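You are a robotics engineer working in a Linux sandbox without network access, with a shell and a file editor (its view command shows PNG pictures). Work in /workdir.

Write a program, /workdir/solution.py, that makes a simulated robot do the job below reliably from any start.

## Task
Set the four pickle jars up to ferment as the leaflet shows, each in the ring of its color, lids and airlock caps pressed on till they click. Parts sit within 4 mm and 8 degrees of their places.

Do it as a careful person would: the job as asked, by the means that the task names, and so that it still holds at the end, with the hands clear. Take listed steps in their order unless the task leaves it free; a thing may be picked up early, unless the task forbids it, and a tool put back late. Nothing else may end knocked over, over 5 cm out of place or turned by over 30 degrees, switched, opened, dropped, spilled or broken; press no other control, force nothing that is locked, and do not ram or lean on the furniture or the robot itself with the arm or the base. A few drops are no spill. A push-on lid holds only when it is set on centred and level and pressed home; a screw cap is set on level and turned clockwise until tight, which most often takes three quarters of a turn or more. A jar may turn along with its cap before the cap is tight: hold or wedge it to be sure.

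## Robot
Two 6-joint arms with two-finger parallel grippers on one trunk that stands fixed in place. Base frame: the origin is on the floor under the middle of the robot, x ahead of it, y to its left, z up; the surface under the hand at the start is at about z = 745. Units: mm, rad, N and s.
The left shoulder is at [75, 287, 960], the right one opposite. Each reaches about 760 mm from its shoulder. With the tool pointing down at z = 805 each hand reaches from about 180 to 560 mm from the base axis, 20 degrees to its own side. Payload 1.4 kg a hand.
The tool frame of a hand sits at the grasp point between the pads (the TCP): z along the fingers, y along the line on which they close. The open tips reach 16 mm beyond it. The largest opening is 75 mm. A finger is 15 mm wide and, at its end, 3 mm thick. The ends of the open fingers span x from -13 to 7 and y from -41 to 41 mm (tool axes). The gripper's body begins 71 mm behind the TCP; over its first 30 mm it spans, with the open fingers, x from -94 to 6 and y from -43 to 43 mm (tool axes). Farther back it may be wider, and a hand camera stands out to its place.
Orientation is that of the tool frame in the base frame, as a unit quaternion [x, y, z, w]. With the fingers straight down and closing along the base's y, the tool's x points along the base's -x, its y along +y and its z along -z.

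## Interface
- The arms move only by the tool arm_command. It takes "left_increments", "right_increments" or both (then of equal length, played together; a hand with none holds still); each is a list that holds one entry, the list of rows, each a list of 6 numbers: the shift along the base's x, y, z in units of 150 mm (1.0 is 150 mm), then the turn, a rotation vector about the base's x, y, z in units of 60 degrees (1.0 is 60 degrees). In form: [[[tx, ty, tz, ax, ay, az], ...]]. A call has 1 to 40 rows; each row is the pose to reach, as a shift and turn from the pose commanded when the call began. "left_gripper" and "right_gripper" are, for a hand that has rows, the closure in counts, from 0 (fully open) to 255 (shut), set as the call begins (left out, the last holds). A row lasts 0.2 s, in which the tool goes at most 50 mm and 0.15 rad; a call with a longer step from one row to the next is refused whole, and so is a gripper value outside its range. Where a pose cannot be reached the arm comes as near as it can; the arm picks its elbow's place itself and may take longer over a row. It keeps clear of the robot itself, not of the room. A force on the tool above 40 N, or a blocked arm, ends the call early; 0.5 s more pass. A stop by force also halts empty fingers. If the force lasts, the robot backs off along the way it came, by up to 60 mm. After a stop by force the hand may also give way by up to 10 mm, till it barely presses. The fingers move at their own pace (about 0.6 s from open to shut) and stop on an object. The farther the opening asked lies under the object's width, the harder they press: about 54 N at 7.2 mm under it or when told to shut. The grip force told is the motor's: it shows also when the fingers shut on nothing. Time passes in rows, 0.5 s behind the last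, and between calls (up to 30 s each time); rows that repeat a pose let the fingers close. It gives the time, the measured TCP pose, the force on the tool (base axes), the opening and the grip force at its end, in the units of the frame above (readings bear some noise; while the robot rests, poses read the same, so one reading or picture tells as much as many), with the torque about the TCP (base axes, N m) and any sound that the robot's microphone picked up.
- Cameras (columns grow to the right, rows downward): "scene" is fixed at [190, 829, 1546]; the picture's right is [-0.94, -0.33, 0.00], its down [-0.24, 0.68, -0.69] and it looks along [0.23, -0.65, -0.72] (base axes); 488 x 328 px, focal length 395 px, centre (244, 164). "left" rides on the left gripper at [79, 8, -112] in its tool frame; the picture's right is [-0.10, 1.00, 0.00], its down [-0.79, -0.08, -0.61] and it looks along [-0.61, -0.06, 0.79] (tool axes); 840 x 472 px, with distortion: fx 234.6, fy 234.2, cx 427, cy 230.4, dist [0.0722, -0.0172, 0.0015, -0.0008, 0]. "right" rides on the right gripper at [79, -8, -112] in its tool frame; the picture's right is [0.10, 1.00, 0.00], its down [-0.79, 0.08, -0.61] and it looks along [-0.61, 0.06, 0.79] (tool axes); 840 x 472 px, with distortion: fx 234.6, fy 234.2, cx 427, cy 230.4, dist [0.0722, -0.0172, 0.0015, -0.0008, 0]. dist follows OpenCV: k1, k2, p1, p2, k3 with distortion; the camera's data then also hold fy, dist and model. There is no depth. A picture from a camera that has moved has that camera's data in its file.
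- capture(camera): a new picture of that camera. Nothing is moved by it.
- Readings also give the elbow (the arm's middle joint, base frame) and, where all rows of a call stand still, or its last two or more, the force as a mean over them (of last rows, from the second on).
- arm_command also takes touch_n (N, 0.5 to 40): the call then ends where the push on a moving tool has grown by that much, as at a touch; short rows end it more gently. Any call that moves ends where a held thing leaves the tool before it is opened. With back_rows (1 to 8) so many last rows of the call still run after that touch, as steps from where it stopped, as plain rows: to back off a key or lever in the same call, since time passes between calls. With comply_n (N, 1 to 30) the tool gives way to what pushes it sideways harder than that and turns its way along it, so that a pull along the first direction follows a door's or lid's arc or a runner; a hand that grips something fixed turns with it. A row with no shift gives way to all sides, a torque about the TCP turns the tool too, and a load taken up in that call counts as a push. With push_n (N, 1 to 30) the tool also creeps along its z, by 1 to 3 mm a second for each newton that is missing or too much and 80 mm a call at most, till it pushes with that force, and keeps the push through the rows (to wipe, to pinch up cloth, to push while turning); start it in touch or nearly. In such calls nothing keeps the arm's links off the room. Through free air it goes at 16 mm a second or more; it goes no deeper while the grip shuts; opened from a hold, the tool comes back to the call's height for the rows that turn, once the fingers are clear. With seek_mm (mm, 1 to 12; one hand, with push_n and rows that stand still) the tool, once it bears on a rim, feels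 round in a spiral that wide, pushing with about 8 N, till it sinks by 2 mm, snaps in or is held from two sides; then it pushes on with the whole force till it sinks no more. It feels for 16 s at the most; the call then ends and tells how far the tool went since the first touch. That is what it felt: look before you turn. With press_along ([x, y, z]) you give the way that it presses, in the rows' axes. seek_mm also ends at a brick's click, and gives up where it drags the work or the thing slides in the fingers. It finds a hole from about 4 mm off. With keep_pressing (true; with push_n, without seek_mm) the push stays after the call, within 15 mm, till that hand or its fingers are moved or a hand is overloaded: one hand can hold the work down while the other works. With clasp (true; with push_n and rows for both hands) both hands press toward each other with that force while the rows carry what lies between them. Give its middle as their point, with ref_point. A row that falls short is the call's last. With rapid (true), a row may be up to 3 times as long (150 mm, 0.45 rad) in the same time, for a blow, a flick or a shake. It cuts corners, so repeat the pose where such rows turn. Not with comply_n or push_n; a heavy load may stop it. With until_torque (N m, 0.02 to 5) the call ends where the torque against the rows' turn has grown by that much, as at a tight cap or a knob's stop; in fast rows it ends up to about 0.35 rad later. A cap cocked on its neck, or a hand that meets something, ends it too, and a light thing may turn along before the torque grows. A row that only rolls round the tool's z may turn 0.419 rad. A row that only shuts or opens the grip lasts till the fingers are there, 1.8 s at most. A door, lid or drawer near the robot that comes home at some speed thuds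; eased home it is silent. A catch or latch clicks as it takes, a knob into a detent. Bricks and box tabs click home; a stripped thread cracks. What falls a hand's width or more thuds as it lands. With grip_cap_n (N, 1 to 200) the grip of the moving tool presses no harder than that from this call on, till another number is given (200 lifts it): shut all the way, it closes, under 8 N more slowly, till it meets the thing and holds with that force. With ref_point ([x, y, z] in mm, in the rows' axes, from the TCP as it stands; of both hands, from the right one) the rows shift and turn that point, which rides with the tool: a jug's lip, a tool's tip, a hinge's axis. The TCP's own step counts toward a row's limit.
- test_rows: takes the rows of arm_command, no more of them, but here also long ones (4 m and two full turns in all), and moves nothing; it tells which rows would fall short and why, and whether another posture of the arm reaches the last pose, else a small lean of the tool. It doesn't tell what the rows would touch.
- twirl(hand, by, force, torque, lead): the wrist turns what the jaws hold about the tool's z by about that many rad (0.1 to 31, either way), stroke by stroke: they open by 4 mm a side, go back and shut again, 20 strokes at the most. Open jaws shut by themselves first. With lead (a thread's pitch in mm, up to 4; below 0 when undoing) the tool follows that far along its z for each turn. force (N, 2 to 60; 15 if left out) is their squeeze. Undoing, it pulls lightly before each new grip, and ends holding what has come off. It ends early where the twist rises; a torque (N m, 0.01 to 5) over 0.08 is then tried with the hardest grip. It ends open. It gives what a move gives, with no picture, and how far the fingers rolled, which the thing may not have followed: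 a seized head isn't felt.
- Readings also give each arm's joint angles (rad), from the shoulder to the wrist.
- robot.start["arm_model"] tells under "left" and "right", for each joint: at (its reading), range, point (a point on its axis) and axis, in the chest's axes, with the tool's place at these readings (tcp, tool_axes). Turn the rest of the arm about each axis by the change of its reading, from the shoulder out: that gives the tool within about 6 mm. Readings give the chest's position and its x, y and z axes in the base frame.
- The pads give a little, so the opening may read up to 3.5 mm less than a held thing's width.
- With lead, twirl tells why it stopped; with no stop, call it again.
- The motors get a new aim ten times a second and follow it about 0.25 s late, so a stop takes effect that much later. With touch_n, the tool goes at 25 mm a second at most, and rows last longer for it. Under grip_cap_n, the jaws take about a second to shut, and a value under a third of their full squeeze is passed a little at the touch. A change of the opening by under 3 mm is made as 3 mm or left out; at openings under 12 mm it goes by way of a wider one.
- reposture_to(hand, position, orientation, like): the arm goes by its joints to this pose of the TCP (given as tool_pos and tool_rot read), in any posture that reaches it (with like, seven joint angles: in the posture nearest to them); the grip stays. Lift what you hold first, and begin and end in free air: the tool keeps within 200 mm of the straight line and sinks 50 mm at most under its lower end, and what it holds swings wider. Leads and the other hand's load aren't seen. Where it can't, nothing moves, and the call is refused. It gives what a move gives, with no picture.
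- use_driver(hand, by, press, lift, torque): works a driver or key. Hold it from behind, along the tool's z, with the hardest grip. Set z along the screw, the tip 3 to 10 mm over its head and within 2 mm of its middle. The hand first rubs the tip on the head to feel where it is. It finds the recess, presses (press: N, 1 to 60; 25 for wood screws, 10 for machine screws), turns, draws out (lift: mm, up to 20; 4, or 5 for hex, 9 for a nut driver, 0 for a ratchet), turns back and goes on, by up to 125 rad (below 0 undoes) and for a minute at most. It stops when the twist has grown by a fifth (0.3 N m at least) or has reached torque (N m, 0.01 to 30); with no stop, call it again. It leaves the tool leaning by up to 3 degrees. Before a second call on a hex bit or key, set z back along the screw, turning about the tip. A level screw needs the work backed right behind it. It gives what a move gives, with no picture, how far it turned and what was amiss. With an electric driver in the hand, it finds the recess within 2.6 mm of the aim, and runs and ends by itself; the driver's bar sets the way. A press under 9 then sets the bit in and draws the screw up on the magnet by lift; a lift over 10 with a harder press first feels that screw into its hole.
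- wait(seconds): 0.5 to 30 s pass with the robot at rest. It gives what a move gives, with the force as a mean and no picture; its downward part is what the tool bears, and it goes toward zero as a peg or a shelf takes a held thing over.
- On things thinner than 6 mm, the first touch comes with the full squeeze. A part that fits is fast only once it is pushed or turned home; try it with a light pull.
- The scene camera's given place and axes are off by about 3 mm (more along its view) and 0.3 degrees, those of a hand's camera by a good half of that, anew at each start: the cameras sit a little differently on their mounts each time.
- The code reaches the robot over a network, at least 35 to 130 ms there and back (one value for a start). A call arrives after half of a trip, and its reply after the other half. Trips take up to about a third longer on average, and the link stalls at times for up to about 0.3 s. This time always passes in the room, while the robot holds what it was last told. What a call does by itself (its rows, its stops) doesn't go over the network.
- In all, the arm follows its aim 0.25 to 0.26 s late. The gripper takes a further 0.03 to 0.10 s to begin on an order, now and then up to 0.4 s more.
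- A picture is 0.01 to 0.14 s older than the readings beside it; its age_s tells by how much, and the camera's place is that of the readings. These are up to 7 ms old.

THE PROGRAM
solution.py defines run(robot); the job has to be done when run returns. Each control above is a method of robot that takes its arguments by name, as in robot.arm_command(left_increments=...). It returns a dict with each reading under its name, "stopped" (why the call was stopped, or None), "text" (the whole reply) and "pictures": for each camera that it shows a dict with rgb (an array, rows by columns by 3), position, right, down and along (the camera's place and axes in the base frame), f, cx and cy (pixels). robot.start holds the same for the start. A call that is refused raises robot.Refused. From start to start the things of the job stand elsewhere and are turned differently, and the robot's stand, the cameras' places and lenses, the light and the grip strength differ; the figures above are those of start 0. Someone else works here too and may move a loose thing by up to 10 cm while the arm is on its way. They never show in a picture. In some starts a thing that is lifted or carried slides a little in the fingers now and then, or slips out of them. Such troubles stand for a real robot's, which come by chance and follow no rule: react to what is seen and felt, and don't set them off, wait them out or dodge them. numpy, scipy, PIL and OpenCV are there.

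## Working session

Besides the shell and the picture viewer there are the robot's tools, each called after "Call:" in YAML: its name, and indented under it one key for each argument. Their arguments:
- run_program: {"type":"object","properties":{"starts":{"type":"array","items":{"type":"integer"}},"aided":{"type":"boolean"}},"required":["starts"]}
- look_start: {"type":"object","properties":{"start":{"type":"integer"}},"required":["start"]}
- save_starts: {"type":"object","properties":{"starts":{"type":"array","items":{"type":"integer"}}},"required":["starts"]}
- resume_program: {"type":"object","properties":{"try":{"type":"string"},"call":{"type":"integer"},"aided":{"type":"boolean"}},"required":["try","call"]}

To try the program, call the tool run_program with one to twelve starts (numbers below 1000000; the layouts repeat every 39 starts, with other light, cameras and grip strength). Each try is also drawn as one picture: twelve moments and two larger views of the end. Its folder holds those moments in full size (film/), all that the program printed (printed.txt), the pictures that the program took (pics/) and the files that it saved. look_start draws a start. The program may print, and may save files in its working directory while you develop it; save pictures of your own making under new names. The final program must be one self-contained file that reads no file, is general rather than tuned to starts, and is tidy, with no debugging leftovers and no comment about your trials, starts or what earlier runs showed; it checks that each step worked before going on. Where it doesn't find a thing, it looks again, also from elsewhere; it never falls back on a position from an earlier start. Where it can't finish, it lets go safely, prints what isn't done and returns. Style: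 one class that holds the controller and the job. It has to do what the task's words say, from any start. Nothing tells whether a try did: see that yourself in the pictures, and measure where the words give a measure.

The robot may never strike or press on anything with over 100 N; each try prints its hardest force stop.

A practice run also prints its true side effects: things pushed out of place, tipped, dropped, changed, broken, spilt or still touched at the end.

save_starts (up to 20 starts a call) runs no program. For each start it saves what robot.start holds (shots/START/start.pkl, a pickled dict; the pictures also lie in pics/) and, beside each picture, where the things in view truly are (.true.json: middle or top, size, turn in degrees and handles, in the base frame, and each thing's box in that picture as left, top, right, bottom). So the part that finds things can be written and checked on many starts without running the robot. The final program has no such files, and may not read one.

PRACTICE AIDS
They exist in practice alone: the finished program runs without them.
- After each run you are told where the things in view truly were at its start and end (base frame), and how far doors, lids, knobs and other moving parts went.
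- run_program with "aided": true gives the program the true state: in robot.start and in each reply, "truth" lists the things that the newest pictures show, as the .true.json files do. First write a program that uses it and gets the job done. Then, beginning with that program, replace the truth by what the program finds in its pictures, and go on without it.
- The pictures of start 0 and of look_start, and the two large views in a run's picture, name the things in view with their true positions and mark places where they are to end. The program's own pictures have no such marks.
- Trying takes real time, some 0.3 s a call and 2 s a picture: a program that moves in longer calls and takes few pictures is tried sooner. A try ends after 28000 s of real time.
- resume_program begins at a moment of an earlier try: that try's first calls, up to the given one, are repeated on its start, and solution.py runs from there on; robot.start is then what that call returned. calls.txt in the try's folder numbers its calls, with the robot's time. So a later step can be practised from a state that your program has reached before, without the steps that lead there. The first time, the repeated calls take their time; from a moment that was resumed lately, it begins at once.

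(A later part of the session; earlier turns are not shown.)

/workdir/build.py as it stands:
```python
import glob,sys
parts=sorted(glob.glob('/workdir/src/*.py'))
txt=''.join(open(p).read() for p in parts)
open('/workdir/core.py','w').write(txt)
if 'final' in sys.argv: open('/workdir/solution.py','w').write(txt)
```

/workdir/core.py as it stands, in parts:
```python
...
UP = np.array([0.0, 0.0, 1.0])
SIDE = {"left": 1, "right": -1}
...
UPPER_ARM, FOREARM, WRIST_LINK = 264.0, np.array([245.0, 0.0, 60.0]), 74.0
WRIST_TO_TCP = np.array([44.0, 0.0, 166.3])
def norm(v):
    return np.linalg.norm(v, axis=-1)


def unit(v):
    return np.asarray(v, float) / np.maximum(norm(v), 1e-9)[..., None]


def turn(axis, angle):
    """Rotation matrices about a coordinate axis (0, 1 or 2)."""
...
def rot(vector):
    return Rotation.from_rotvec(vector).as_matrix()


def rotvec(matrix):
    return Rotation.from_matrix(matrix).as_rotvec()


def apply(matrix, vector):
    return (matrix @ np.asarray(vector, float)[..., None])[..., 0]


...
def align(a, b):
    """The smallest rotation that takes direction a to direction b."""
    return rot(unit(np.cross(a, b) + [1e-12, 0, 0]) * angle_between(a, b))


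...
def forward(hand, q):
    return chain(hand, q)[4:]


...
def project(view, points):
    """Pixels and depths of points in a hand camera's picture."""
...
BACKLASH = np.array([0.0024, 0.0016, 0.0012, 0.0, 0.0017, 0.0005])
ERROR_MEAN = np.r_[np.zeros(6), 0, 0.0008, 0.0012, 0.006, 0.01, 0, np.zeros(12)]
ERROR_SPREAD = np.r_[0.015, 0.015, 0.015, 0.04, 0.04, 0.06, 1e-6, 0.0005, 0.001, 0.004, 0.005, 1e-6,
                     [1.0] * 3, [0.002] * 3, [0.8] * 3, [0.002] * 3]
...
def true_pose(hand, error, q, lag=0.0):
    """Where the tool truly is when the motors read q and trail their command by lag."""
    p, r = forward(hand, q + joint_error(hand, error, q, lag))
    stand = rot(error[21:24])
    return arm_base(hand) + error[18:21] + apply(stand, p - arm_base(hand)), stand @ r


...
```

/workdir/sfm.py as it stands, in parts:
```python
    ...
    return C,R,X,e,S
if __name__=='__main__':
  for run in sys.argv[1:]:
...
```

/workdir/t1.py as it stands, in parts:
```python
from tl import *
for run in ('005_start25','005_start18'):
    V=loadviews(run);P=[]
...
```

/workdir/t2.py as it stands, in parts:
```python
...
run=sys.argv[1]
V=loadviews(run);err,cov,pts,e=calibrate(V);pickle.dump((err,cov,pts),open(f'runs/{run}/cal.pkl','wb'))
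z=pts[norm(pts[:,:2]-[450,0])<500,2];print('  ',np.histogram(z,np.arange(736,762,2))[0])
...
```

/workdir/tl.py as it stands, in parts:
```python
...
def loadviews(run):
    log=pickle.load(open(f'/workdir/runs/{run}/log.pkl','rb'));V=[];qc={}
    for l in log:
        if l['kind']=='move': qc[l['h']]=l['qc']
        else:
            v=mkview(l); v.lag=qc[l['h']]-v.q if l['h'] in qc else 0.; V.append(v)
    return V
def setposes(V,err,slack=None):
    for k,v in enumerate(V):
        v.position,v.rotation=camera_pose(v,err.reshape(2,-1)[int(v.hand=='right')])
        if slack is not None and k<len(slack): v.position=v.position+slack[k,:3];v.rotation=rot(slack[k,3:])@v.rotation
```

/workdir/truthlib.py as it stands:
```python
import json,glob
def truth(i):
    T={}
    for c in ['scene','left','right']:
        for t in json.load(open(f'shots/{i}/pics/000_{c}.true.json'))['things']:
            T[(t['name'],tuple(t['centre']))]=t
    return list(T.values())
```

View /workdir/v/a.png

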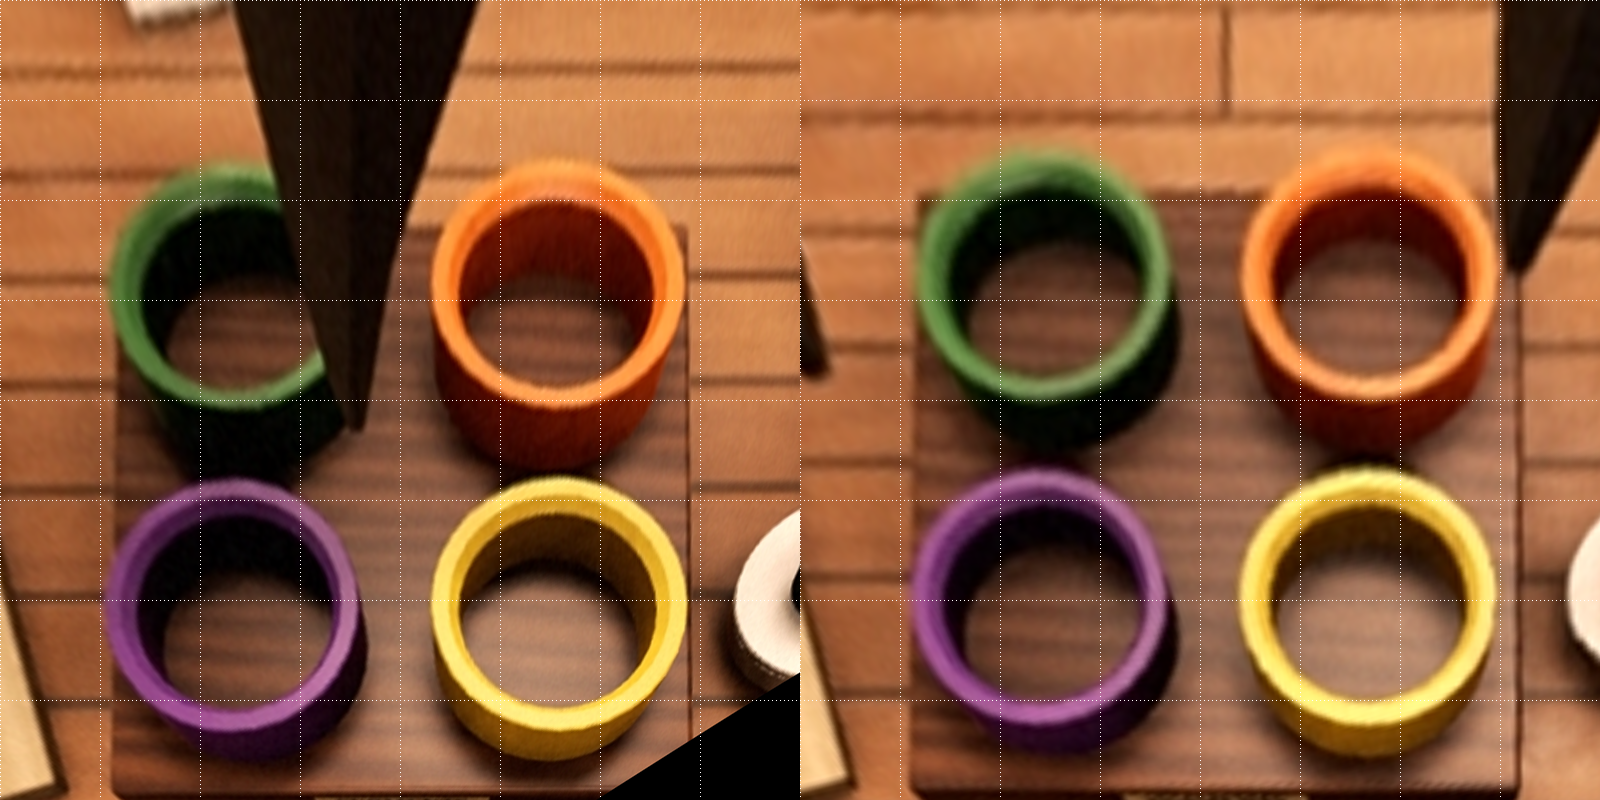

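```bash
cd /workdir; cat > src/30_shapes.py <<'E'
# ------------------------------------------------------------------------------------ shapes
# A solid is convex and given by 14 planes (outward normal and offset). A kind of thing has
# drums (x, y, radius, low, high), and the circles (x, y, radius, height) and walls (as drums)
# that show as edges in a picture. All are in the thing's own frame.

RING_PLACES = {"cucumber": (-48, 48), "carrot": (48, 48), "cabbage": (-48, -48), "lemon": (48, -48)}
CADDY_FLOOR = 12.0


def shape(drums, circles, walls=None, glass=()):
    """Figures of a kind of thing; glass drums take up room but hide nothing."""
    def full(rows, width):
        return np.array([(0, 0) * (len(row) < width) + tuple(row) for row in rows], float).reshape(-1, width)
    whole = full(list(drums) + list(glass), 5)
    return Record(opaque=full(drums, 5), drums=whole, circles=full(circles, 4), height=whole[:, 4].max(),
                  walls=whole if walls is None else full(walls, 5), radius=whole[:, 2].max())


SHAPES = {
    "caddy": shape([(x, y, 38, 12, 35) for x, y in RING_PLACES.values()],
                   [(x, y, 38, 35) for x, y in RING_PLACES.values()]),
    "jar": shape([(27, 0, 66)], [(30, 1), (27, 66), (26, 98)], [(30, 2, 76)], [(30, 0, 82), (27, 82, 98)]),
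    "weight": shape([(22, 0, 8), (7, 8, 26)], [(22, 0), (22, 8), (7, 26)]),
    "lid": shape([(30, 0, 13), (11, 13, 26)], [(30, 0), (30, 13), (11, 13), (11, 26)]),
    "airlock": shape([], [(15, 60), (15, 18)], None, [(15, 18, 60), (4, 0, 18)]),
    "cap": shape([(18, 0, 12)], [(18, 0), (18, 12)]),
}


def drum_solids(drums, grow=0.0):
    around = np.arange(12) * np.pi / 6
    planes = np.zeros((len(drums), 14, 4))
    planes[:, :12, :2] = np.c_[np.cos(around), np.sin(around)]
    planes[:, :12, 3] = -drums[:, :2] @ planes[0, :12, :2].T - 0.966 * drums[:, 2:3] if len(drums) else 0
    planes[:, 12:, 2] = [-1, 1]
    planes[:, 12:, 3] = drums[:, 3:] * [1, -1]
    return planes - [0, 0, 0, grow]


def box_solid(low, high):
    planes = np.c_[np.vstack([-np.eye(3), np.eye(3)]), np.r_[low, -np.asarray(high, float)]]
    return np.resize(planes, (1, 14, 4))


def placed(solids, p, r):
    normals = solids[..., :3] @ r.T
    return np.concatenate([normals, solids[..., 3:] - normals @ p[:, None]], -1)


def blocked(origin, points, solids):
    """Which points are hidden from the origin by any of the solids."""
    start = solids[..., :3] @ origin + solids[..., 3]
    rise = np.tensordot(points - origin, solids[..., :3], (1, 2))
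    cross = -start / np.where(np.abs(rise) < 1e-9, 1e-9, rise)
    enter = np.where(rise <= -1e-9, cross, 0).max(-1)
    leave = np.where(rise > -1e-9, cross, 1).min(-1)
    return (enter < np.minimum(leave, 1)).any(-1)


E
cat > src/40_fit.py <<'E'
# --------------------------------------------------------------------------- contour fitting
# A thing is a record with its kind, its foot p and its rotation r, whose z is its axis. A twist
# is a shift and a turn about the thing's middle.


def middle(thing):
    return thing.p + thing.r[:, 2] * SHAPES[thing.kind].height / 2


def twisted(thing, twist):
    centre, r = middle(thing), rot(twist[3:])
    return Record(**{**vars(thing), "p": centre + twist[:3] + r @ (thing.p - centre), "r": r @ thing.r})


def outline(thing, eye):
    """Points on a thing's edges as seen from the eye, each with the step to its neighbour."""
    figure, eye = SHAPES[thing.kind], thing.r.T @ (eye - thing.p)
    points, steps = [], []
    for x, y, radius, height in figure.circles:
        count = int(12 + 1.2 * radius)
        a = np.arange(count) * 2 * np.pi / count
        points.append(np.c_[x + radius * np.cos(a), y + radius * np.sin(a), np.full(count, height)])
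        steps.append(np.c_[-np.sin(a), np.cos(a), 0 * a] * 2 * np.pi * radius / count)
    for x, y, radius, low, high in figure.walls:
        count = max(2, int((high - low) / 3))
        half = np.arccos(min(1, radius / np.hypot(eye[0] - x, eye[1] - y)))
        for a in np.arctan2(eye[1] - y, eye[0] - x) + np.array([-half, half]):
            heights = low + (high - low) * (np.arange(count) + 0.5) / count
            points.append(np.c_[np.tile([x + radius * np.cos(a), y + radius * np.sin(a)], (count, 1)), heights])
            steps.append(np.tile(UP * (high - low) / count, (count, 1)))
    points, steps = np.vstack(points), np.vstack(steps)
    shown = ~blocked(eye, points, drum_solids(figure.opaque, -0.2))
    return points[shown] @ thing.r.T + thing.p, steps[shown] @ thing.r.T


def edge_marks(thing, view, reach, solids):
    """The picture's edges within reach (mm) across the thing's outline, or None if out of view.

    For each outline point: how its place across the edge (px) changes with a twist, the offsets
    and strengths of the edges near it, and its weight.
    """
    points, steps = outline(thing, view.position)
    pixels, depth = project(view, points)
    limit = np.array(view.rgb.shape[1::-1])
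    keep = (depth > 40) & ((pixels > 3) & (pixels < limit - 4)).all(1)
    if keep.sum() >= 8:
        keep[keep] = ~blocked(view.position, points[keep], solids)
    if keep.sum() < 8:
        return None
    points, steps, pixels = points[keep], steps[keep], pixels[keep]
    slope = (project(view, points[:, None] + 0.1 * np.eye(3))[0] - pixels[:, None]) / 0.1
    along = apply(slope.transpose(0, 2, 1), steps)
    tangent = unit(along)
    normal = tangent[:, ::-1] * [1, -1]
    shift = apply(slope, normal)
    width = np.ceil(min(3 + reach * np.median(norm(shift)), 40))
    offsets = np.arange(-width - 1, width + 1.1, 0.5)
    profile = 0
    for side in (-1.3, 0, 1.3):
        grid = ((pixels + side * tangent)[:, None] + offsets[:, None] * normal[:, None]).astype(np.float32)
        profile = profile + cv2.remap(view.smooth, grid, None, cv2.INTER_LINEAR, borderMode=cv2.BORDER_REPLICATE) / 3
    step = norm(profile[:, 3:] - profile[:, :-3]) / 1.5
    left, mid, right = step[:, :-2], step[:, 1:-1], step[:, 2:]
    peak = np.where((mid > left) & (mid >= right), mid, 0)
    where = offsets[2:-3] + 0.25 + 0.25 * (left - right) / np.minimum(left - 2 * mid + right, -1e-6)
    order = np.argsort(-peak, 1)[:, :int(2 + width / 2)]
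    peak, where = np.take_along_axis(peak, order, 1), np.take_along_axis(where, order, 1)
    level = view.edge_level + 0.15 * peak[:, :1]
    return Record(slope=np.hstack([shift, np.cross(points - middle(thing), shift)]), where=where * (peak > 0),
                  strength=peak**2 / (peak**2 + level**2), weight=np.minimum(norm(along) / 3, 1),
                  width=width, pixels=pixels, normal=normal, view=view)


def edge_support(marks, offsets, blur):
    """How well offsets (px, one row for each outline point) are backed by edges: 0 to 1."""
    near = np.exp(-0.5 * ((offsets[..., None] - marks.where[:, None]) / blur)**2)
    return (near * marks.strength[:, None]).max(-1)


def search_twist(all_marks, spread, random):
    """The twist that puts most of the outline on edges, by a narrowing random search."""
    grid = np.arange(-42, 42.1, 0.5)
    slope = np.vstack([m.slope for m in all_marks]) @ spread
    weight = np.concatenate([m.weight for m in all_marks])
    rows = (np.arange(len(slope)) * len(grid))[:, None]
    size = spread.shape[1]
    best, cloud = np.zeros((1, size)), random.normal(size=(1200, size))
    for blur, keep, shrink in ((1.8, 30, 0.35), (1.3, 12, 0.15), (0.9, 6, 0.06), (0.9, 1, 0)):
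        table = np.vstack([edge_support(m, grid[None], blur) for m in all_marks]).astype(np.float32)
        cloud = np.vstack([best, cloud])
        cell = np.clip(slope @ cloud.T * 2 + 84.5, 0, len(grid) - 1).astype(np.int32)
        score = weight @ table.ravel()[rows + cell] / weight.sum() - 0.004 * np.sum(cloud**2, 1)
        best = cloud[np.argsort(-score)[:keep]]
        cloud = np.repeat(best, 480 // keep, 0) + shrink * random.normal(size=(480 // keep * keep, size))
    return spread @ best[0]


def solve_marks(groups, prior, start, blurs):
    """Robust least squares over (marks, design matrix) pairs with a unit normal prior at prior."""
    state = start
    for blur in blurs:
        h, g = np.eye(len(state)), prior.copy()
        for marks, design in groups:
            near = np.exp(-0.5 * (((design @ state)[:, None] - marks.where) / blur)**2) * marks.strength
            total = near.sum(1)
            aim = (near * marks.where).sum(1) / (total + 1e-9)
            weight = marks.weight * total / (total + 0.25) / (0.6 + blur)**2
            h += design.T @ (design * weight[:, None])
            g += design.T @ (aim * weight)
        state = np.linalg.solve(h, g)
    return state, np.linalg.inv(h)


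def camera_design(marks, thing):
    """How the outline's offsets change with a shift and a turn of the camera."""
    shift, spin = marks.slope[:, :3], marks.slope[:, 3:]
    return -np.hstack([shift, spin + np.cross(middle(thing) - marks.view.position, shift)])


E
python3 build.py
cat >> tl.py <<'E'
def prep(V):
    for v in V:
        v.smooth=cv2.GaussianBlur(v.rgb.astype(np.float32),(0,0),0.6); v.edge_level=5.
def thing(kind,centre,yaw=0,axis=UP):
    r=align(UP,unit(axis))@turn(2,np.radians(yaw))
    return Record(kind=kind,p=np.array(centre,float)-r[:,2]*SHAPES[kind].height/2,r=r)
def draw(things,view,box=None,s=4,col=(0,255,0)):
    pts=[outline(t,view.position)[0] for t in things];uv,d=project(view,np.vstack(pts));uv=uv[d>0]
    if box is None:
        c=project(view,middle(things[0]))[0];w=max(np.abs(project(view,pts[0])[0]-c).max()*1.25,12)
    else: c,w=box
    S=s if s>20 else int(2*w*s);k=S/(2*w)
    M=np.array([[-k,0,S/2+k*c[0]],[0,-k,S/2+k*c[1]]])
    im=cv2.warpAffine(view.rgb[...,::-1].copy(),M,(S,S),flags=cv2.INTER_CUBIC)
    for u in uv@M[:,:2].T+M[:,2]:
        if 0<=u[0]<S and 0<=u[1]<S: cv2.circle(im,(int(u[0]*8),int(u[1]*8)),8,col,-1,cv2.LINE_AA,3)
    return im
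def sheet(ims,n,name='v/a.png'):
    ims=list(ims);ims+=[ims[0]*0]*(-len(ims)%n)
    cv2.imwrite('/workdir/'+name,np.vstack([np.hstack(ims[i:i+n]) for i in range(0,len(ims),n)]))
E
cat > t3.py <<'E'
from tl import *
from truthlib import truth
import core
NOS=np.zeros((0,14,4))
def marks(t,v,reach):
    m=edge_marks(t,v,reach,NOS)
    if m is None: return None
    ok=v.free[m.pixels[:,1].astype(int),m.pixels[:,0].astype(int)]>0
    m.weight=m.weight*ok
    return m if ok.sum()>8 else None
def anchor(run,st,extra=None):
    V=loadviews(run);err,cov,pts=pickle.load(open(f'runs/{run}/cal.pkl','rb'));
    if extra: V+=loadviews(extra)
    setposes(V,err);prep(V)
    T=truth(st);c=T[0];cad=thing('caddy',[*c['centre'][:2],762.5],c['yaw']+(0 if 1 else 0))
    rng=np.random.default_rng(0)
    t=cad
    for sp in (6,2):
        M=[m for m in (marks(t,v,3*sp) for v in V[::3]) if m]
        t=twisted(t,search_twist(M,np.diag([sp,sp,sp,.002*sp,.002*sp,.002*sp]),rng))
    print('caddy found',t.p-cad.p,np.degrees(rotvec(t.r@cad.r.T)))
    # free per-view poses moved by the rigid transform, then refit
    G=cad.r@t.r.T
    for v in V: v.position=G@(v.position-t.p)+cad.p;v.rotation=G@v.rotation
    things=[cad]+[thing(x['name'].split()[-1],x['centre']) for x in T if x['tilt']==0 and x['name'].split()[-1] in('lid','cap','weight')]
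    return V,things,T
if __name__=='__main__':
    V,things,T=anchor('005_start25',25,'007_start25')
    for v in V:
        for it in range(3):
            G=[(m,camera_design(m,t)*[2,2,2,.006,.006,.006]) for t in things for m in [marks(t,v,3)] if m]
            x,c=solve_marks(G,np.zeros(6),np.zeros(6),[3,2,1.5,1,.8] if it==0 else [1,.8,.7]);x*=[2,2,2,.006,.006,.006]
            v.position=v.position+x[:3];v.rotation=rot(x[3:])@v.rotation
    pickle.dump([(v.position,v.rotation) for v in V],open('runs/005_start25/poses.pkl','wb'))
    allt=things+[thing(x['name'].split()[-1],x['centre']) for x in T if x['tilt']==0 and x['name'].split()[-1] in('jar','airlock')]
    sheet([draw(allt,V[k],(np.array([420,150]),140),500) for k in (42,52,72,74,76,78,80,82)],4)
E
python3 t3.py
```

```text
caddy found [-8.42  0.03 -2.96] [-0.08 -0.47  0.41]
```

View /workdir/v/a.png

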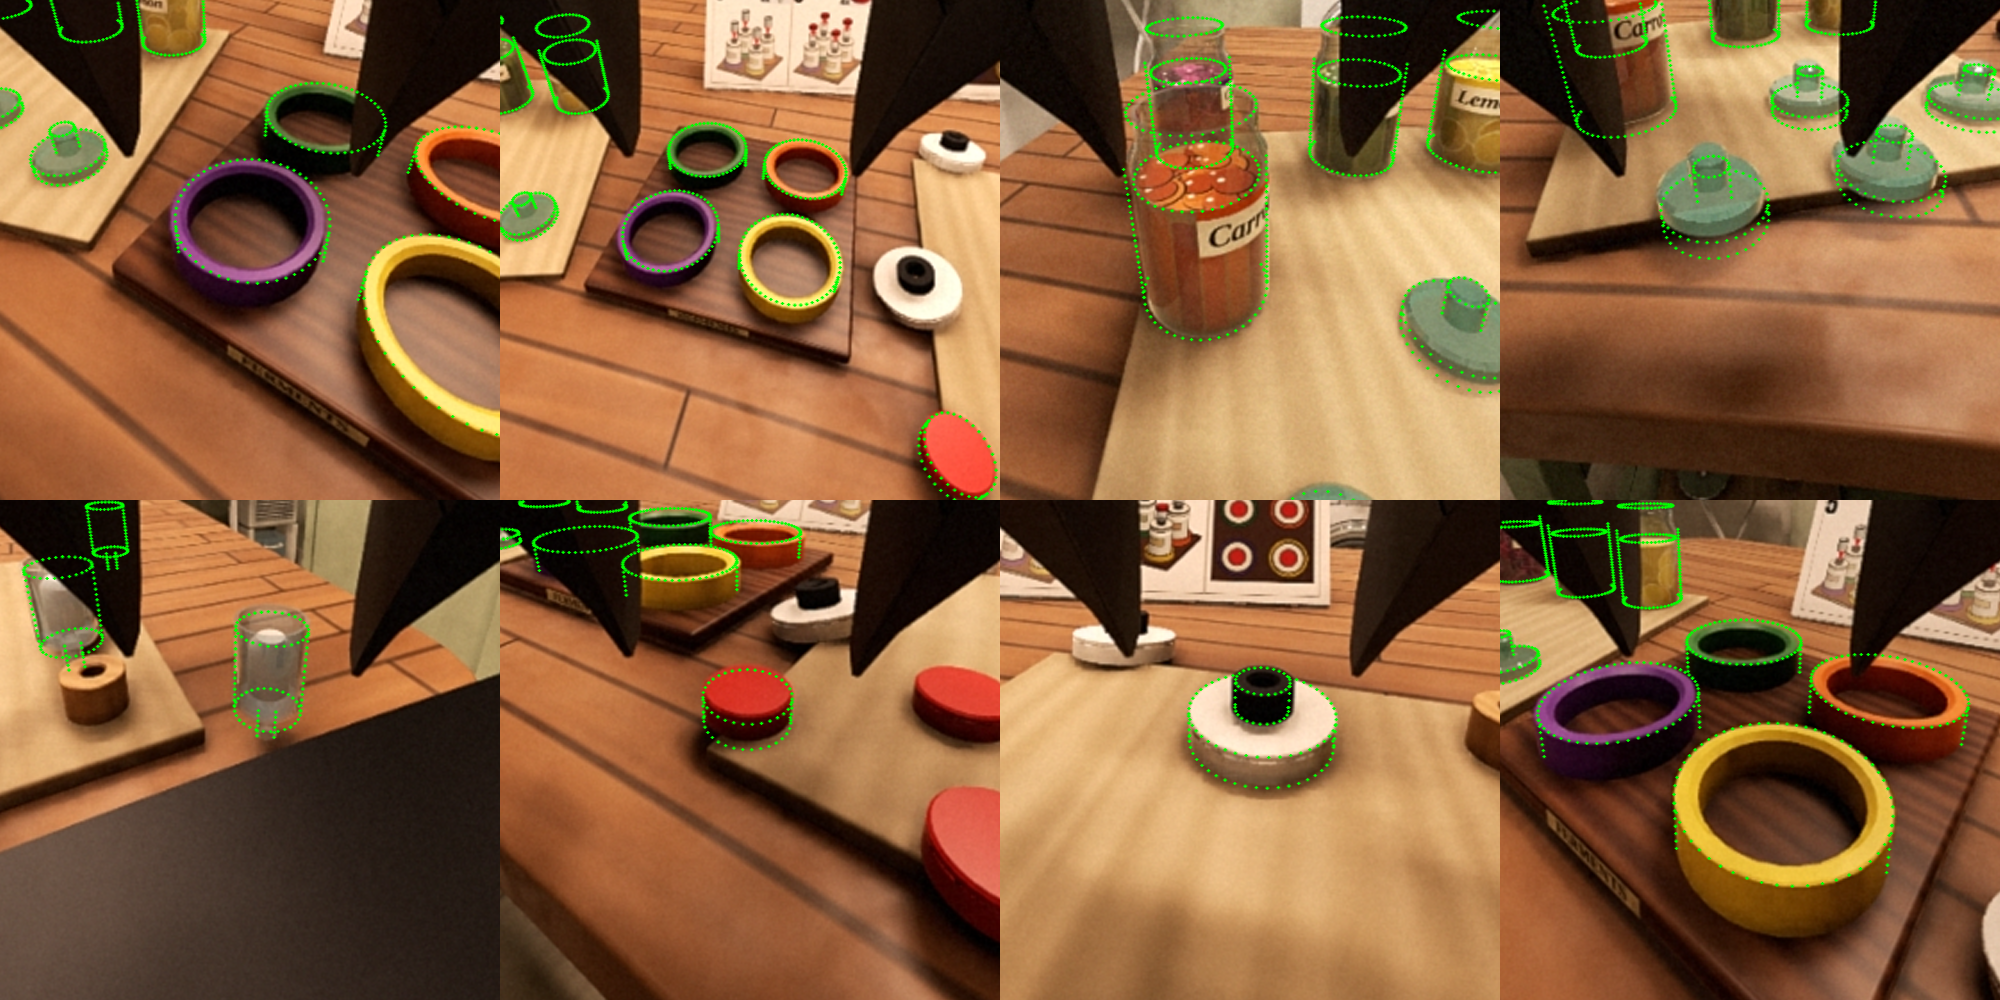

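```bash
cd /workdir; cat > t4.py <<'E'
from t3 import *
def umeyama(A,B):
    a,b=A.mean(0),B.mean(0);U,S,Vt=np.linalg.svd((B-b).T@(A-a));D=np.diag([1,1,np.linalg.det(U@Vt)]);R=U@D@Vt
    s=(S*np.diag(D)).sum()/((A-a)**2).sum();return s,R,b-s*R@a
rng=np.random.default_rng(0)
for run,st in (('005_start25',25),('005_start18',18)):
    V=loadviews(run);err,cov,pts=pickle.load(open(f'runs/{run}/cal.pkl','rb'));setposes(V,err);prep(V)
    s=pickle.load(open(f'runs/{run}/sfm.pkl','rb'));cnt=np.bincount(s['ci'][s['e']<1],minlength=72);g=cnt>110
    k,R,t=umeyama(s['C'][g],np.array([v.position for v in V])[g]);print('scale',k)
    V=[v for v,x in zip(V,g) if x]
    for v,C,Rc in zip(V,s['C'][g],s['R'][g]): v.position=k*R@C+t;v.rotation=R@Rc
    T=truth(st)
    things=[thing(x['name'].split()[-1],x['centre'],x['yaw']) for x in T if x['tilt']==0]
    things[0].p[2]=745
    for rep in range(2):
        A=[];B=[]
        for t0 in things:
            t=t0;vs=sorted(V,key=lambda v:norm(v.position-t.p)+1e3*(project(v,t.p)[1]<0))[:36]
            for sp in ((6,1.5) if rep==0 else (1.5,)):
                M=[m for m in (marks(t,v,3*sp) for v in vs) if m]
                t=twisted(t,search_twist(M,np.diag([sp,sp,sp,1e-3,1e-3,.002*sp]),rng))
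            M=[m for m in (marks(t,v,2) for v in vs) if m];S=np.diag([2,2,2,.01,.01,.01])
            x,_=solve_marks([(m,m.slope@S) for m in M],np.zeros(6),np.zeros(6),[1,.8,.7,.7]);t=twisted(t,S@x)
            if rep: print(t.kind,len(M),middle(t)-middle(t0),np.degrees(rotvec(t.r@t0.r.T)))
            if t.kind!='airlock': A.append(middle(t));B.append(middle(t0))
        k,R,t=umeyama(np.array(A),np.array(B));print('scale',k,np.degrees(rotvec(R)),np.mean(B,0)-np.mean(A,0))
        for v in V: v.position=k*R@v.position+t;v.rotation=R@v.rotation
    pickle.dump((g,[(v.position,v.rotation) for v in V]),open(f'runs/{run}/poses.pkl','wb'))
E
OMP_NUM_THREADS=1 python3 t4.py
```

```text
scale 1.0037448484576956
scale 0.9990747148302607 [ 0.06 -1.04  0.03] [ 7.42 -1.19  2.49]
caddy 35 [-2.08 -1.23  0.88] [0.55 0.45 0.25]
jar 26 [-0.41 -0.14 -0.9 ] [-0.19  0.07  0.04]
weight 22 [-0.08  0.14  0.17] [-0.58  0.54 -0.03]
airlock 23 [ 0.83  0.76 -0.56] [-0.32 -0.28  0.01]
jar 25 [-0.58 -0.01 -0.26] [ 0.25 -0.36 -0.01]
weight 21 [-0.31 -0.31  0.26] [ 0.03  0.58 -0.02]
airlock 17 [-0.02  1.    0.29] [ 0.11 -0.35 -0.  ]
jar 22 [ 0.27  0.23 -0.38] [ 0.72 -0.76 -0.02]
weight 17 [-0.11 -0.78  0.16] [ 0.19  0.14 -0.04]
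airlock 29 [ 0.5   0.59 -0.3 ] [-0.13 -0.34  0.01]
jar 29 [ 0.13 -0.22  0.35] [ 0.2  -0.64  0.01]
weight 17 [-0.48  0.01  0.24] [0.05 0.02 0.01]
airlock 24 [ 0.55  0.67 -0.68] [-0.07 -0.07 -0.05]
cap 31 [ 0.54  0.59 -1.04] [0.09 0.81 0.04]
lid 26 [-0.14  0.8  -0.11] [-0.05 -0.57 -0.04]
scale 1.0007670824572628 [-0.   -0.02  0.  ] [0.3  0.08 0.06]
scale 1.009739838681749
scale 0.9997657220194363 [-0.01 -1.19 -0.2 ] [ 4.83 -3.76  5.63]
caddy 35 [-1.92 -0.45  1.21] [0.3  0.2  0.21]
jar 21 [ 0.73  0.65 -0.22] [ 0.9  -0.9   0.02]
weight 23 [-0.26 -0.62  0.34] [-0.67  0.55  0.01]
airlock 14 [-0.6   0.54  1.05] [-0.06 -0.19  0.08]
jar 22 [-0.5  -0.26 -0.08] [ 0.72 -0.68  0.  ]
weight 26 [-0.02 -0.09  0.85] [ 0.08  0.8  -0.02]
airlock 17 [-0.04  0.57  0.59] [-0.19 -0.6   0.03]
jar 17 [-0.24  1.07 -0.54] [ 1.21 -0.08  0.03]
weight 21 [-0.3  -0.41  0.26] [-0.35  0.15 -0.01]
airlock 29 [ 0.11  0.48 -0.13] [ 0.08 -0.28 -0.04]
jar 28 [-0.21 -0.34 -0.19] [ 0.22 -0.48 -0.05]
weight 22 [0.02 0.25 0.25] [-0.44  0.62  0.01]
airlock 26 [ 0.26  0.21 -0.5 ] [-0.16 -0.08  0.02]
lid 23 [-0.71  0.35  0.29] [-0.08 -0.62  0.1 ]
cap 29 [ 0.24  0.31 -0.88] [0.04 0.9  0.07]
lid 23 [-0.4   0.5   0.03] [-0.03 -0.73  0.03]
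scale 1.0004573707734494 [0.   0.02 0.01] [ 0.3  -0.08 -0.11]
```

```bash
cd /workdir; cat > t5.py <<'E'
from t3 import *
import core
def load(run):
    V=loadviews(run);g,P=pickle.load(open(f'runs/{run}/poses.pkl','rb'));V=[v for v,x in zip(V,g) if x]
    for v,(C,R) in zip(V,P): v.position,v.rotation=C,R
    return V
if __name__=='__main__':
    D=[(load(r),truth(s)) for r,s in (('005_start25',25),('005_start18',18))]
    out=[]
    for kind,rm,hm in (('caddy',45,42),('jar',36,104),('weight',26,32),('lid',34,32),('airlock',20,66),('cap',22,18)):
        rs=np.arange(1,rm,.33);hs=np.arange(hm,-4,-.33);acc=np.zeros((len(hs),len(rs)));wal=acc.copy();n=0;nw=0
        a=np.arange(24)*np.pi/12
        for V,T in D:
            for x in T:
                if x['tilt'] or x['name'].split()[-1]!=kind: continue
                foot=np.array([*x['centre'][:2],x['foot_top_z'][0]])
                for c in ([foot] if kind!='caddy' else [foot+turn(2,np.radians(x['yaw']))@[*o,0] for o in RING_PLACES.values()]):
                    for v in V:
                        uv,d=project(v,c+[0,0,hm/2])
                        if d<0 or norm(c-v.position)>330 or not(30<uv[0]<810 and 25<uv[1]<440) or not v.free[int(uv[1]),int(uv[0])]: continue
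                        im=v.rgb.astype(np.float32);gx=cv2.Sobel(im,-1,1,0)/8;gy=cv2.Sobel(im,-1,0,1)/8
                        def resp(P,tan):
                            uv=project(v,P)[0].astype(np.float32);t=unit(project(v,P+tan*.1)[0]-uv)
                            g=norm(cv2.remap(gx,uv,None,1)*t[...,1:]-cv2.remap(gy,uv,None,1)*t[...,:1]);return g/(g+12)
                        e=v.position-c;az=np.arctan2(e[1],e[0])
                        for b in a:
                            P=c+np.stack(np.broadcast_arrays(rs*np.cos(b),rs*np.sin(b),hs[:,None]),-1);acc+=resp(P,np.array([-np.sin(b),np.cos(b),0]));n+=1
                        for sg in (1,-1):
                            b=az+sg*np.arccos(rs/norm(e[:2]));P=c+np.stack(np.broadcast_arrays(rs*np.cos(b),rs*np.sin(b),hs[:,None]),-1);wal+=resp(P,UP);nw+=1
        pk=np.argwhere((ndimage.maximum_filter(acc,7)==acc));pk=sorted(pk,key=lambda k:-acc[tuple(k)])[:7]
        print(kind,nw//2,[(round(float(rs[j]),1),round(float(hs[i]),1),round(float(acc[i,j]/n),2)) for i,j in pk])
        print('   walls',[(int(round(hs[i])),round(float(rs[wal[i].argmax()]),1)) for i in range(0,len(hs),9)])
        for A in (acc,wal):
            im=np.zeros((330,len(rs)+4),np.uint8);im[-len(hs):,:len(rs)]=(A-A.min())/(A.max()-A.min())*255;out.append(im)
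    cv2.imwrite('v/a.png',cv2.resize(cv2.applyColorMap(np.hstack(out),cv2.COLORMAP_INFERNO),None,fx=1.7,fy=1.7))
E
OMP_NUM_THREADS=1 python3 t5.py &
cat > an3.py <<'E'
from t5 import *
import core
for run in ('005_start25','005_start18'):
    V=load(run)
    for h in SIDE:
        W=[v for v in V if v.hand==h]
        def res(x,mode):
            o=[];keep=core.UPPER_ARM,core.FOREARM.copy(),core.WRIST_LINK,core.WRIST_TO_TCP.copy(),core.BACKLASH.copy()
            for v in W:
                p0,r0=forward(h,v.q)
                if mode>1:
                    core.UPPER_ARM+=x[30];core.FOREARM=keep[1]+[x[31],0,0];core.WRIST_LINK+=x[32]
                core.BACKLASH=keep[4]+x[24:30]
                p,r=true_pose(h,x[:24],v.q,v.lag)
                core.UPPER_ARM,core.FOREARM,core.WRIST_LINK,core.WRIST_TO_TCP,core.BACKLASH=keep
                C=p+r@(r0.T@(v.told[0]-p0)+x[12:15]);R=r@rot(x[15:18])@r0.T@v.told[1]
                o.append(np.r_[C-v.position,rotvec(R@v.rotation.T)*300])
            return np.array(o)
        for mode in (0,1,2):
            sp=np.r_[ERROR_SPREAD*3,[.003]*6,2,2,2];sp[18:24]*=(mode==1)*2+1e-6;mean=np.r_[ERROR_MEAN,np.zeros(9)];x=mean.copy()
            for it in range(3):
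                r0=res(x,mode).ravel();J=np.array([(res(x+e*sp*1e-3,mode).ravel()-r0)/1e-3 for e in np.eye(len(x))]).T/.5
                x=x-sp*np.linalg.solve(J.T@J+np.eye(len(x)),J.T@r0/.5+(x-mean)/sp)
            r=res(x,mode);print(run,h,mode,np.sqrt((r**2).mean(0)))
            y=x/np.r_[[.01]*6,[.001]*6,[1,1,1,.001,.001,.001]*2,[.001]*6,1,1,1];print('    ',y[:6],y[7:11],y[12:18],y[18:24] if mode==1 else y[30:],y[24:30]+BACKLASH*1000)
E
OMP_NUM_THREADS=1 python3 an3.py; wait
```

```text
caddy 51 [(31.4, 34.1, 0.61), (36.3, 35.1, 0.6), (34.0, 29.8, 0.58), (33.3, 38.7, 0.56), (26.1, 20.2, 0.47), (40.9, 22.2, 0.46), (33.3, 6.7, 0.42)]
   walls [(42, 30.4), (39, 31.0), (36, 31.4), (33, 31.4), (30, 31.4), (27, 31.0), (24, 30.7), (21, 30.4), (18, 30.4), (15, 29.1), (12, 28.7), (9, 27.1), (6, 36.6), (3, 39.6), (0, 39.3), (-3, 38.6)]
jar 14 [(2.3, 66.4, 0.62), (27.4, 65.4, 0.59), (30.0, 62.4, 0.56), (1.0, 71.0, 0.56), (2.0, 73.6, 0.54), (23.8, 97.1, 0.51), (25.8, 98.4, 0.5)]
   walls [(104, 24.8), (101, 26.1), (98, 26.1), (95, 26.4), (92, 21.1), (89, 24.4), (86, 24.4), (83, 29.4), (80, 29.7), (77, 30.0), (74, 30.0), (71, 30.0), (68, 2.3), (65, 2.3), (62, 29.7), (59, 29.7), (56, 29.1), (54, 29.1), (51, 29.4), (48, 29.1), (45, 29.1), (42, 28.7), (39, 29.1), (36, 28.4), (33, 28.4), (30, 28.4), (27, 28.1), (24, 28.1), (21, 30.4), (18, 30.0), (15, 30.4), (12, 30.4), (9, 30.0), (6, 30.0), (3, 30.0), (0, 30.0), (-3, 30.0)]
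weight 29 [(21.8, 7.9, 0.65), (7.9, 23.8, 0.53), (7.6, 10.2, 0.52), (6.6, 7.3, 0.49), (1.7, -0.3, 0.37), (1.0, 12.5, 0.36), (1.0, 32.0, 0.34)]
   walls [(32, 23.1), (29, 23.1), (26, 23.1), (23, 23.1), (20, 23.1), (17, 23.1), (14, 23.1), (11, 23.1), (8, 23.1), (5, 23.1), (2, 23.1), (-1, 23.1), (-4, 23.1)]
lid 8 [(12.6, 25.7, 0.81), (30.0, 12.9, 0.79), (12.6, 13.2, 0.69), (6.6, 26.4, 0.63), (1.3, 2.6, 0.62), (9.6, 29.4, 0.6), (4.0, 0.7, 0.59)]
   walls [(32, 11.2), (29, 11.9), (26, 12.6), (23, 12.6), (20, 12.6), (17, 12.9), (14, 12.9), (11, 12.6), (8, 11.6), (5, 29.4), (2, 28.4), (-1, 28.4), (-4, 27.4)]
airlock 42 [(8.6, 49.2, 0.72), (6.6, 52.1, 0.71), (14.5, 60.1, 0.63), (14.9, 20.8, 0.54), (15.2, 37.3, 0.51), (1.0, 2.3, 0.5), (13.5, 40.3, 0.49)]
   walls [(66, 12.2), (63, 12.6), (60, 12.6), (57, 12.6), (54, 7.3), (51, 8.6), (48, 8.9), (45, 8.9), (42, 12.6), (39, 14.9), (36, 14.9), (33, 14.9), (30, 14.9), (27, 14.9), (24, 14.9), (21, 14.9), (18, 14.5), (16, 14.2), (13, 13.5), (10, 13.2), (7, 6.3), (4, 4.3), (1, 4.0), (-2, 11.6)]
cap 35 [(17.8, 11.1, 0.73), (2.0, 9.8, 0.08), (3.0, 14.7, 0.08), (3.6, 12.7, 0.08), (1.7, 13.1, 0.08), (1.3, 4.8, 0.08), (7.6, 9.8, 0.08)]
   walls [(18, 20.1), (15, 20.1), (12, 20.1), (9, 20.1), (6, 20.1), (3, 20.1), (0, 20.1), (-3, 20.1)]
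005_start25 left 0 [0.87 1.15 0.99 1.84 1.11 0.65]
     [-0.56 -0.75 -5.44  0.35  0.67  2.45] [  0.77  10.54  -2.   -25.46] [-2.55 -1.23  3.92 -0.08  7.85  0.93] [0. 0. 0.] [4.05 1.28 0.8  1.37 4.16 1.01]
005_start25 left 1 [0.32 0.28 0.42 0.16 0.22 0.31]
     [-0.02  0.04  0.08  1.48  0.19  3.07] [ 0.85  0.9   3.4  15.33] [-2.79 -0.38  2.7  -1.47 -1.18 -0.04] [  4.37   0.59  -3.86   0.4  -18.49   0.02] [2.64 1.15 0.37 0.97 2.57 1.6 ]
005_start25 left 2 [0.81 1.1  0.88 1.82 1.14 0.58]
     [-0.54 -1.32 -3.08  0.65  0.64  2.43] [  0.91   6.5    3.19 -16.96] [-0.91 -1.12  6.13 -0.28  5.13  0.66] [-0.25  3.55 -3.02] [3.44 0.62 0.87 1.34 4.33 1.19]
005_start25 right 0 [1.63 1.4  0.91 2.25 1.29 0.59]
     [-0.43  0.27 -1.16  0.8   2.2   9.25] [ 0.32  3.14 10.94 26.55] [-2.18  1.42  2.27 -3.56 -6.3  -4.75] [0. 0. 0.] [2.25 2.37 1.65 0.27 2.69 1.15]
005_start25 right 1 [0.39 0.54 0.42 0.23 0.31 0.51]
     [0.49 0.31 0.76 1.91 1.67 9.92] [ 0.83 -0.48  6.15 11.86] [-1.79  1.85 -0.07  0.28 -0.6  -0.65] [  4.54  -3.1   -6.45   2.11 -21.2    0.34] [2.57 1.55 0.55 1.14 2.24 1.6 ]
005_start25 right 2 [1.31 1.36 0.84 2.16 1.27 0.59]
     [-0.37 -0.54  0.4   0.96  2.23  9.17] [ 0.97  0.72  8.92 26.84] [-3.62  1.47 -2.63 -3.72 -6.68 -3.38] [-3.91  1.63  1.1 ] [2.34 1.44 0.45 0.02 2.68 1.17]
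005_start18 left 0 [0.71 0.68 0.86 1.91 1.14 0.66]
     [-0.11 -0.71 -4.22  0.5  -0.13  0.45] [ 0.95  7.1  -0.27 -5.92] [ 0.2  -1.27  1.69 -0.41  1.27  1.35] [0. 0. 0.] [ 2.34  0.58 -0.26  1.22  4.41  1.82]
005_start18 left 1 [0.32 0.39 0.31 0.16 0.2  0.4 ]
     [-0.22  0.8  -0.51  1.11 -0.59  0.48] [ 0.67  0.66  3.41 26.76] [-0.9  -0.31 -0.21  0.55 -5.78  0.11] [  1.43  -1.42  -3.52   0.61 -18.32   0.15] [2.19 1.34 0.64 0.97 2.63 1.86]
005_start18 left 2 [0.7  0.66 0.81 1.91 1.16 0.62]
     [-0.11 -0.96 -3.23  0.46 -0.16  0.44] [ 0.92  5.97  1.48 -1.83] [ 0.69 -1.24  2.02 -0.64 -0.33  1.29] [ 0.82  1.23 -0.09] [2.09 0.93 0.64 1.28 4.51 1.88]
005_start18 right 0 [1.5  1.05 0.92 2.23 1.32 0.68]
     [-1.97 -1.14  2.31 -0.85 -4.3   2.02] [ 1.21 -1.74 16.39 37.19] [  1.09   0.44   1.51  -5.35 -10.29  -3.75] [0. 0. 0.] [ 1.46  2.15  1.46 -0.13  2.54  1.5 ]
005_start18 right 1 [0.31 0.35 0.4  0.15 0.23 0.4 ]
     [-1.44  0.66  1.83 -0.61 -5.04  2.4 ] [ 0.97 -1.81  8.7  12.38] [ 0.44  1.44  0.39 -2.86 -1.63 -0.65] [ -0.46  -3.68  -3.02  -0.2  -21.99  -1.03] [2.96 1.69 0.55 0.61 2.19 1.9 ]
005_start18 right 2 [1.26 1.04 0.91 2.22 1.29 0.66]
     [-1.93 -1.03  3.14 -1.12 -4.27  2.  ] [ 1.39 -3.49 15.46 32.86] [ 0.25  0.41  0.87 -5.58 -8.55 -3.07] [-2.73 -0.22 -2.33] [ 1.37  1.41  0.36 -0.53  2.42  1.4 ]/workdir/t5.py:29: RuntimeWarning: invalid value encountered in arccos
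  b=az+sg*np.arccos(rs/norm(e[:2]));P=c+np.stack(np.broadcast_arrays(rs*np.cos(b),rs*np.sin(b),hs[:,None]),-1);wal+=resp(P,UP);nw+=1
/workdir/t5.py:34: RuntimeWarning: invalid value encountered in cast
  im=np.zeros((330,len(rs)+4),np.uint8);im[-len(hs):,:len(rs)]=(A-A.min())/(A.max()-A.min())*255;out.append(im)
```

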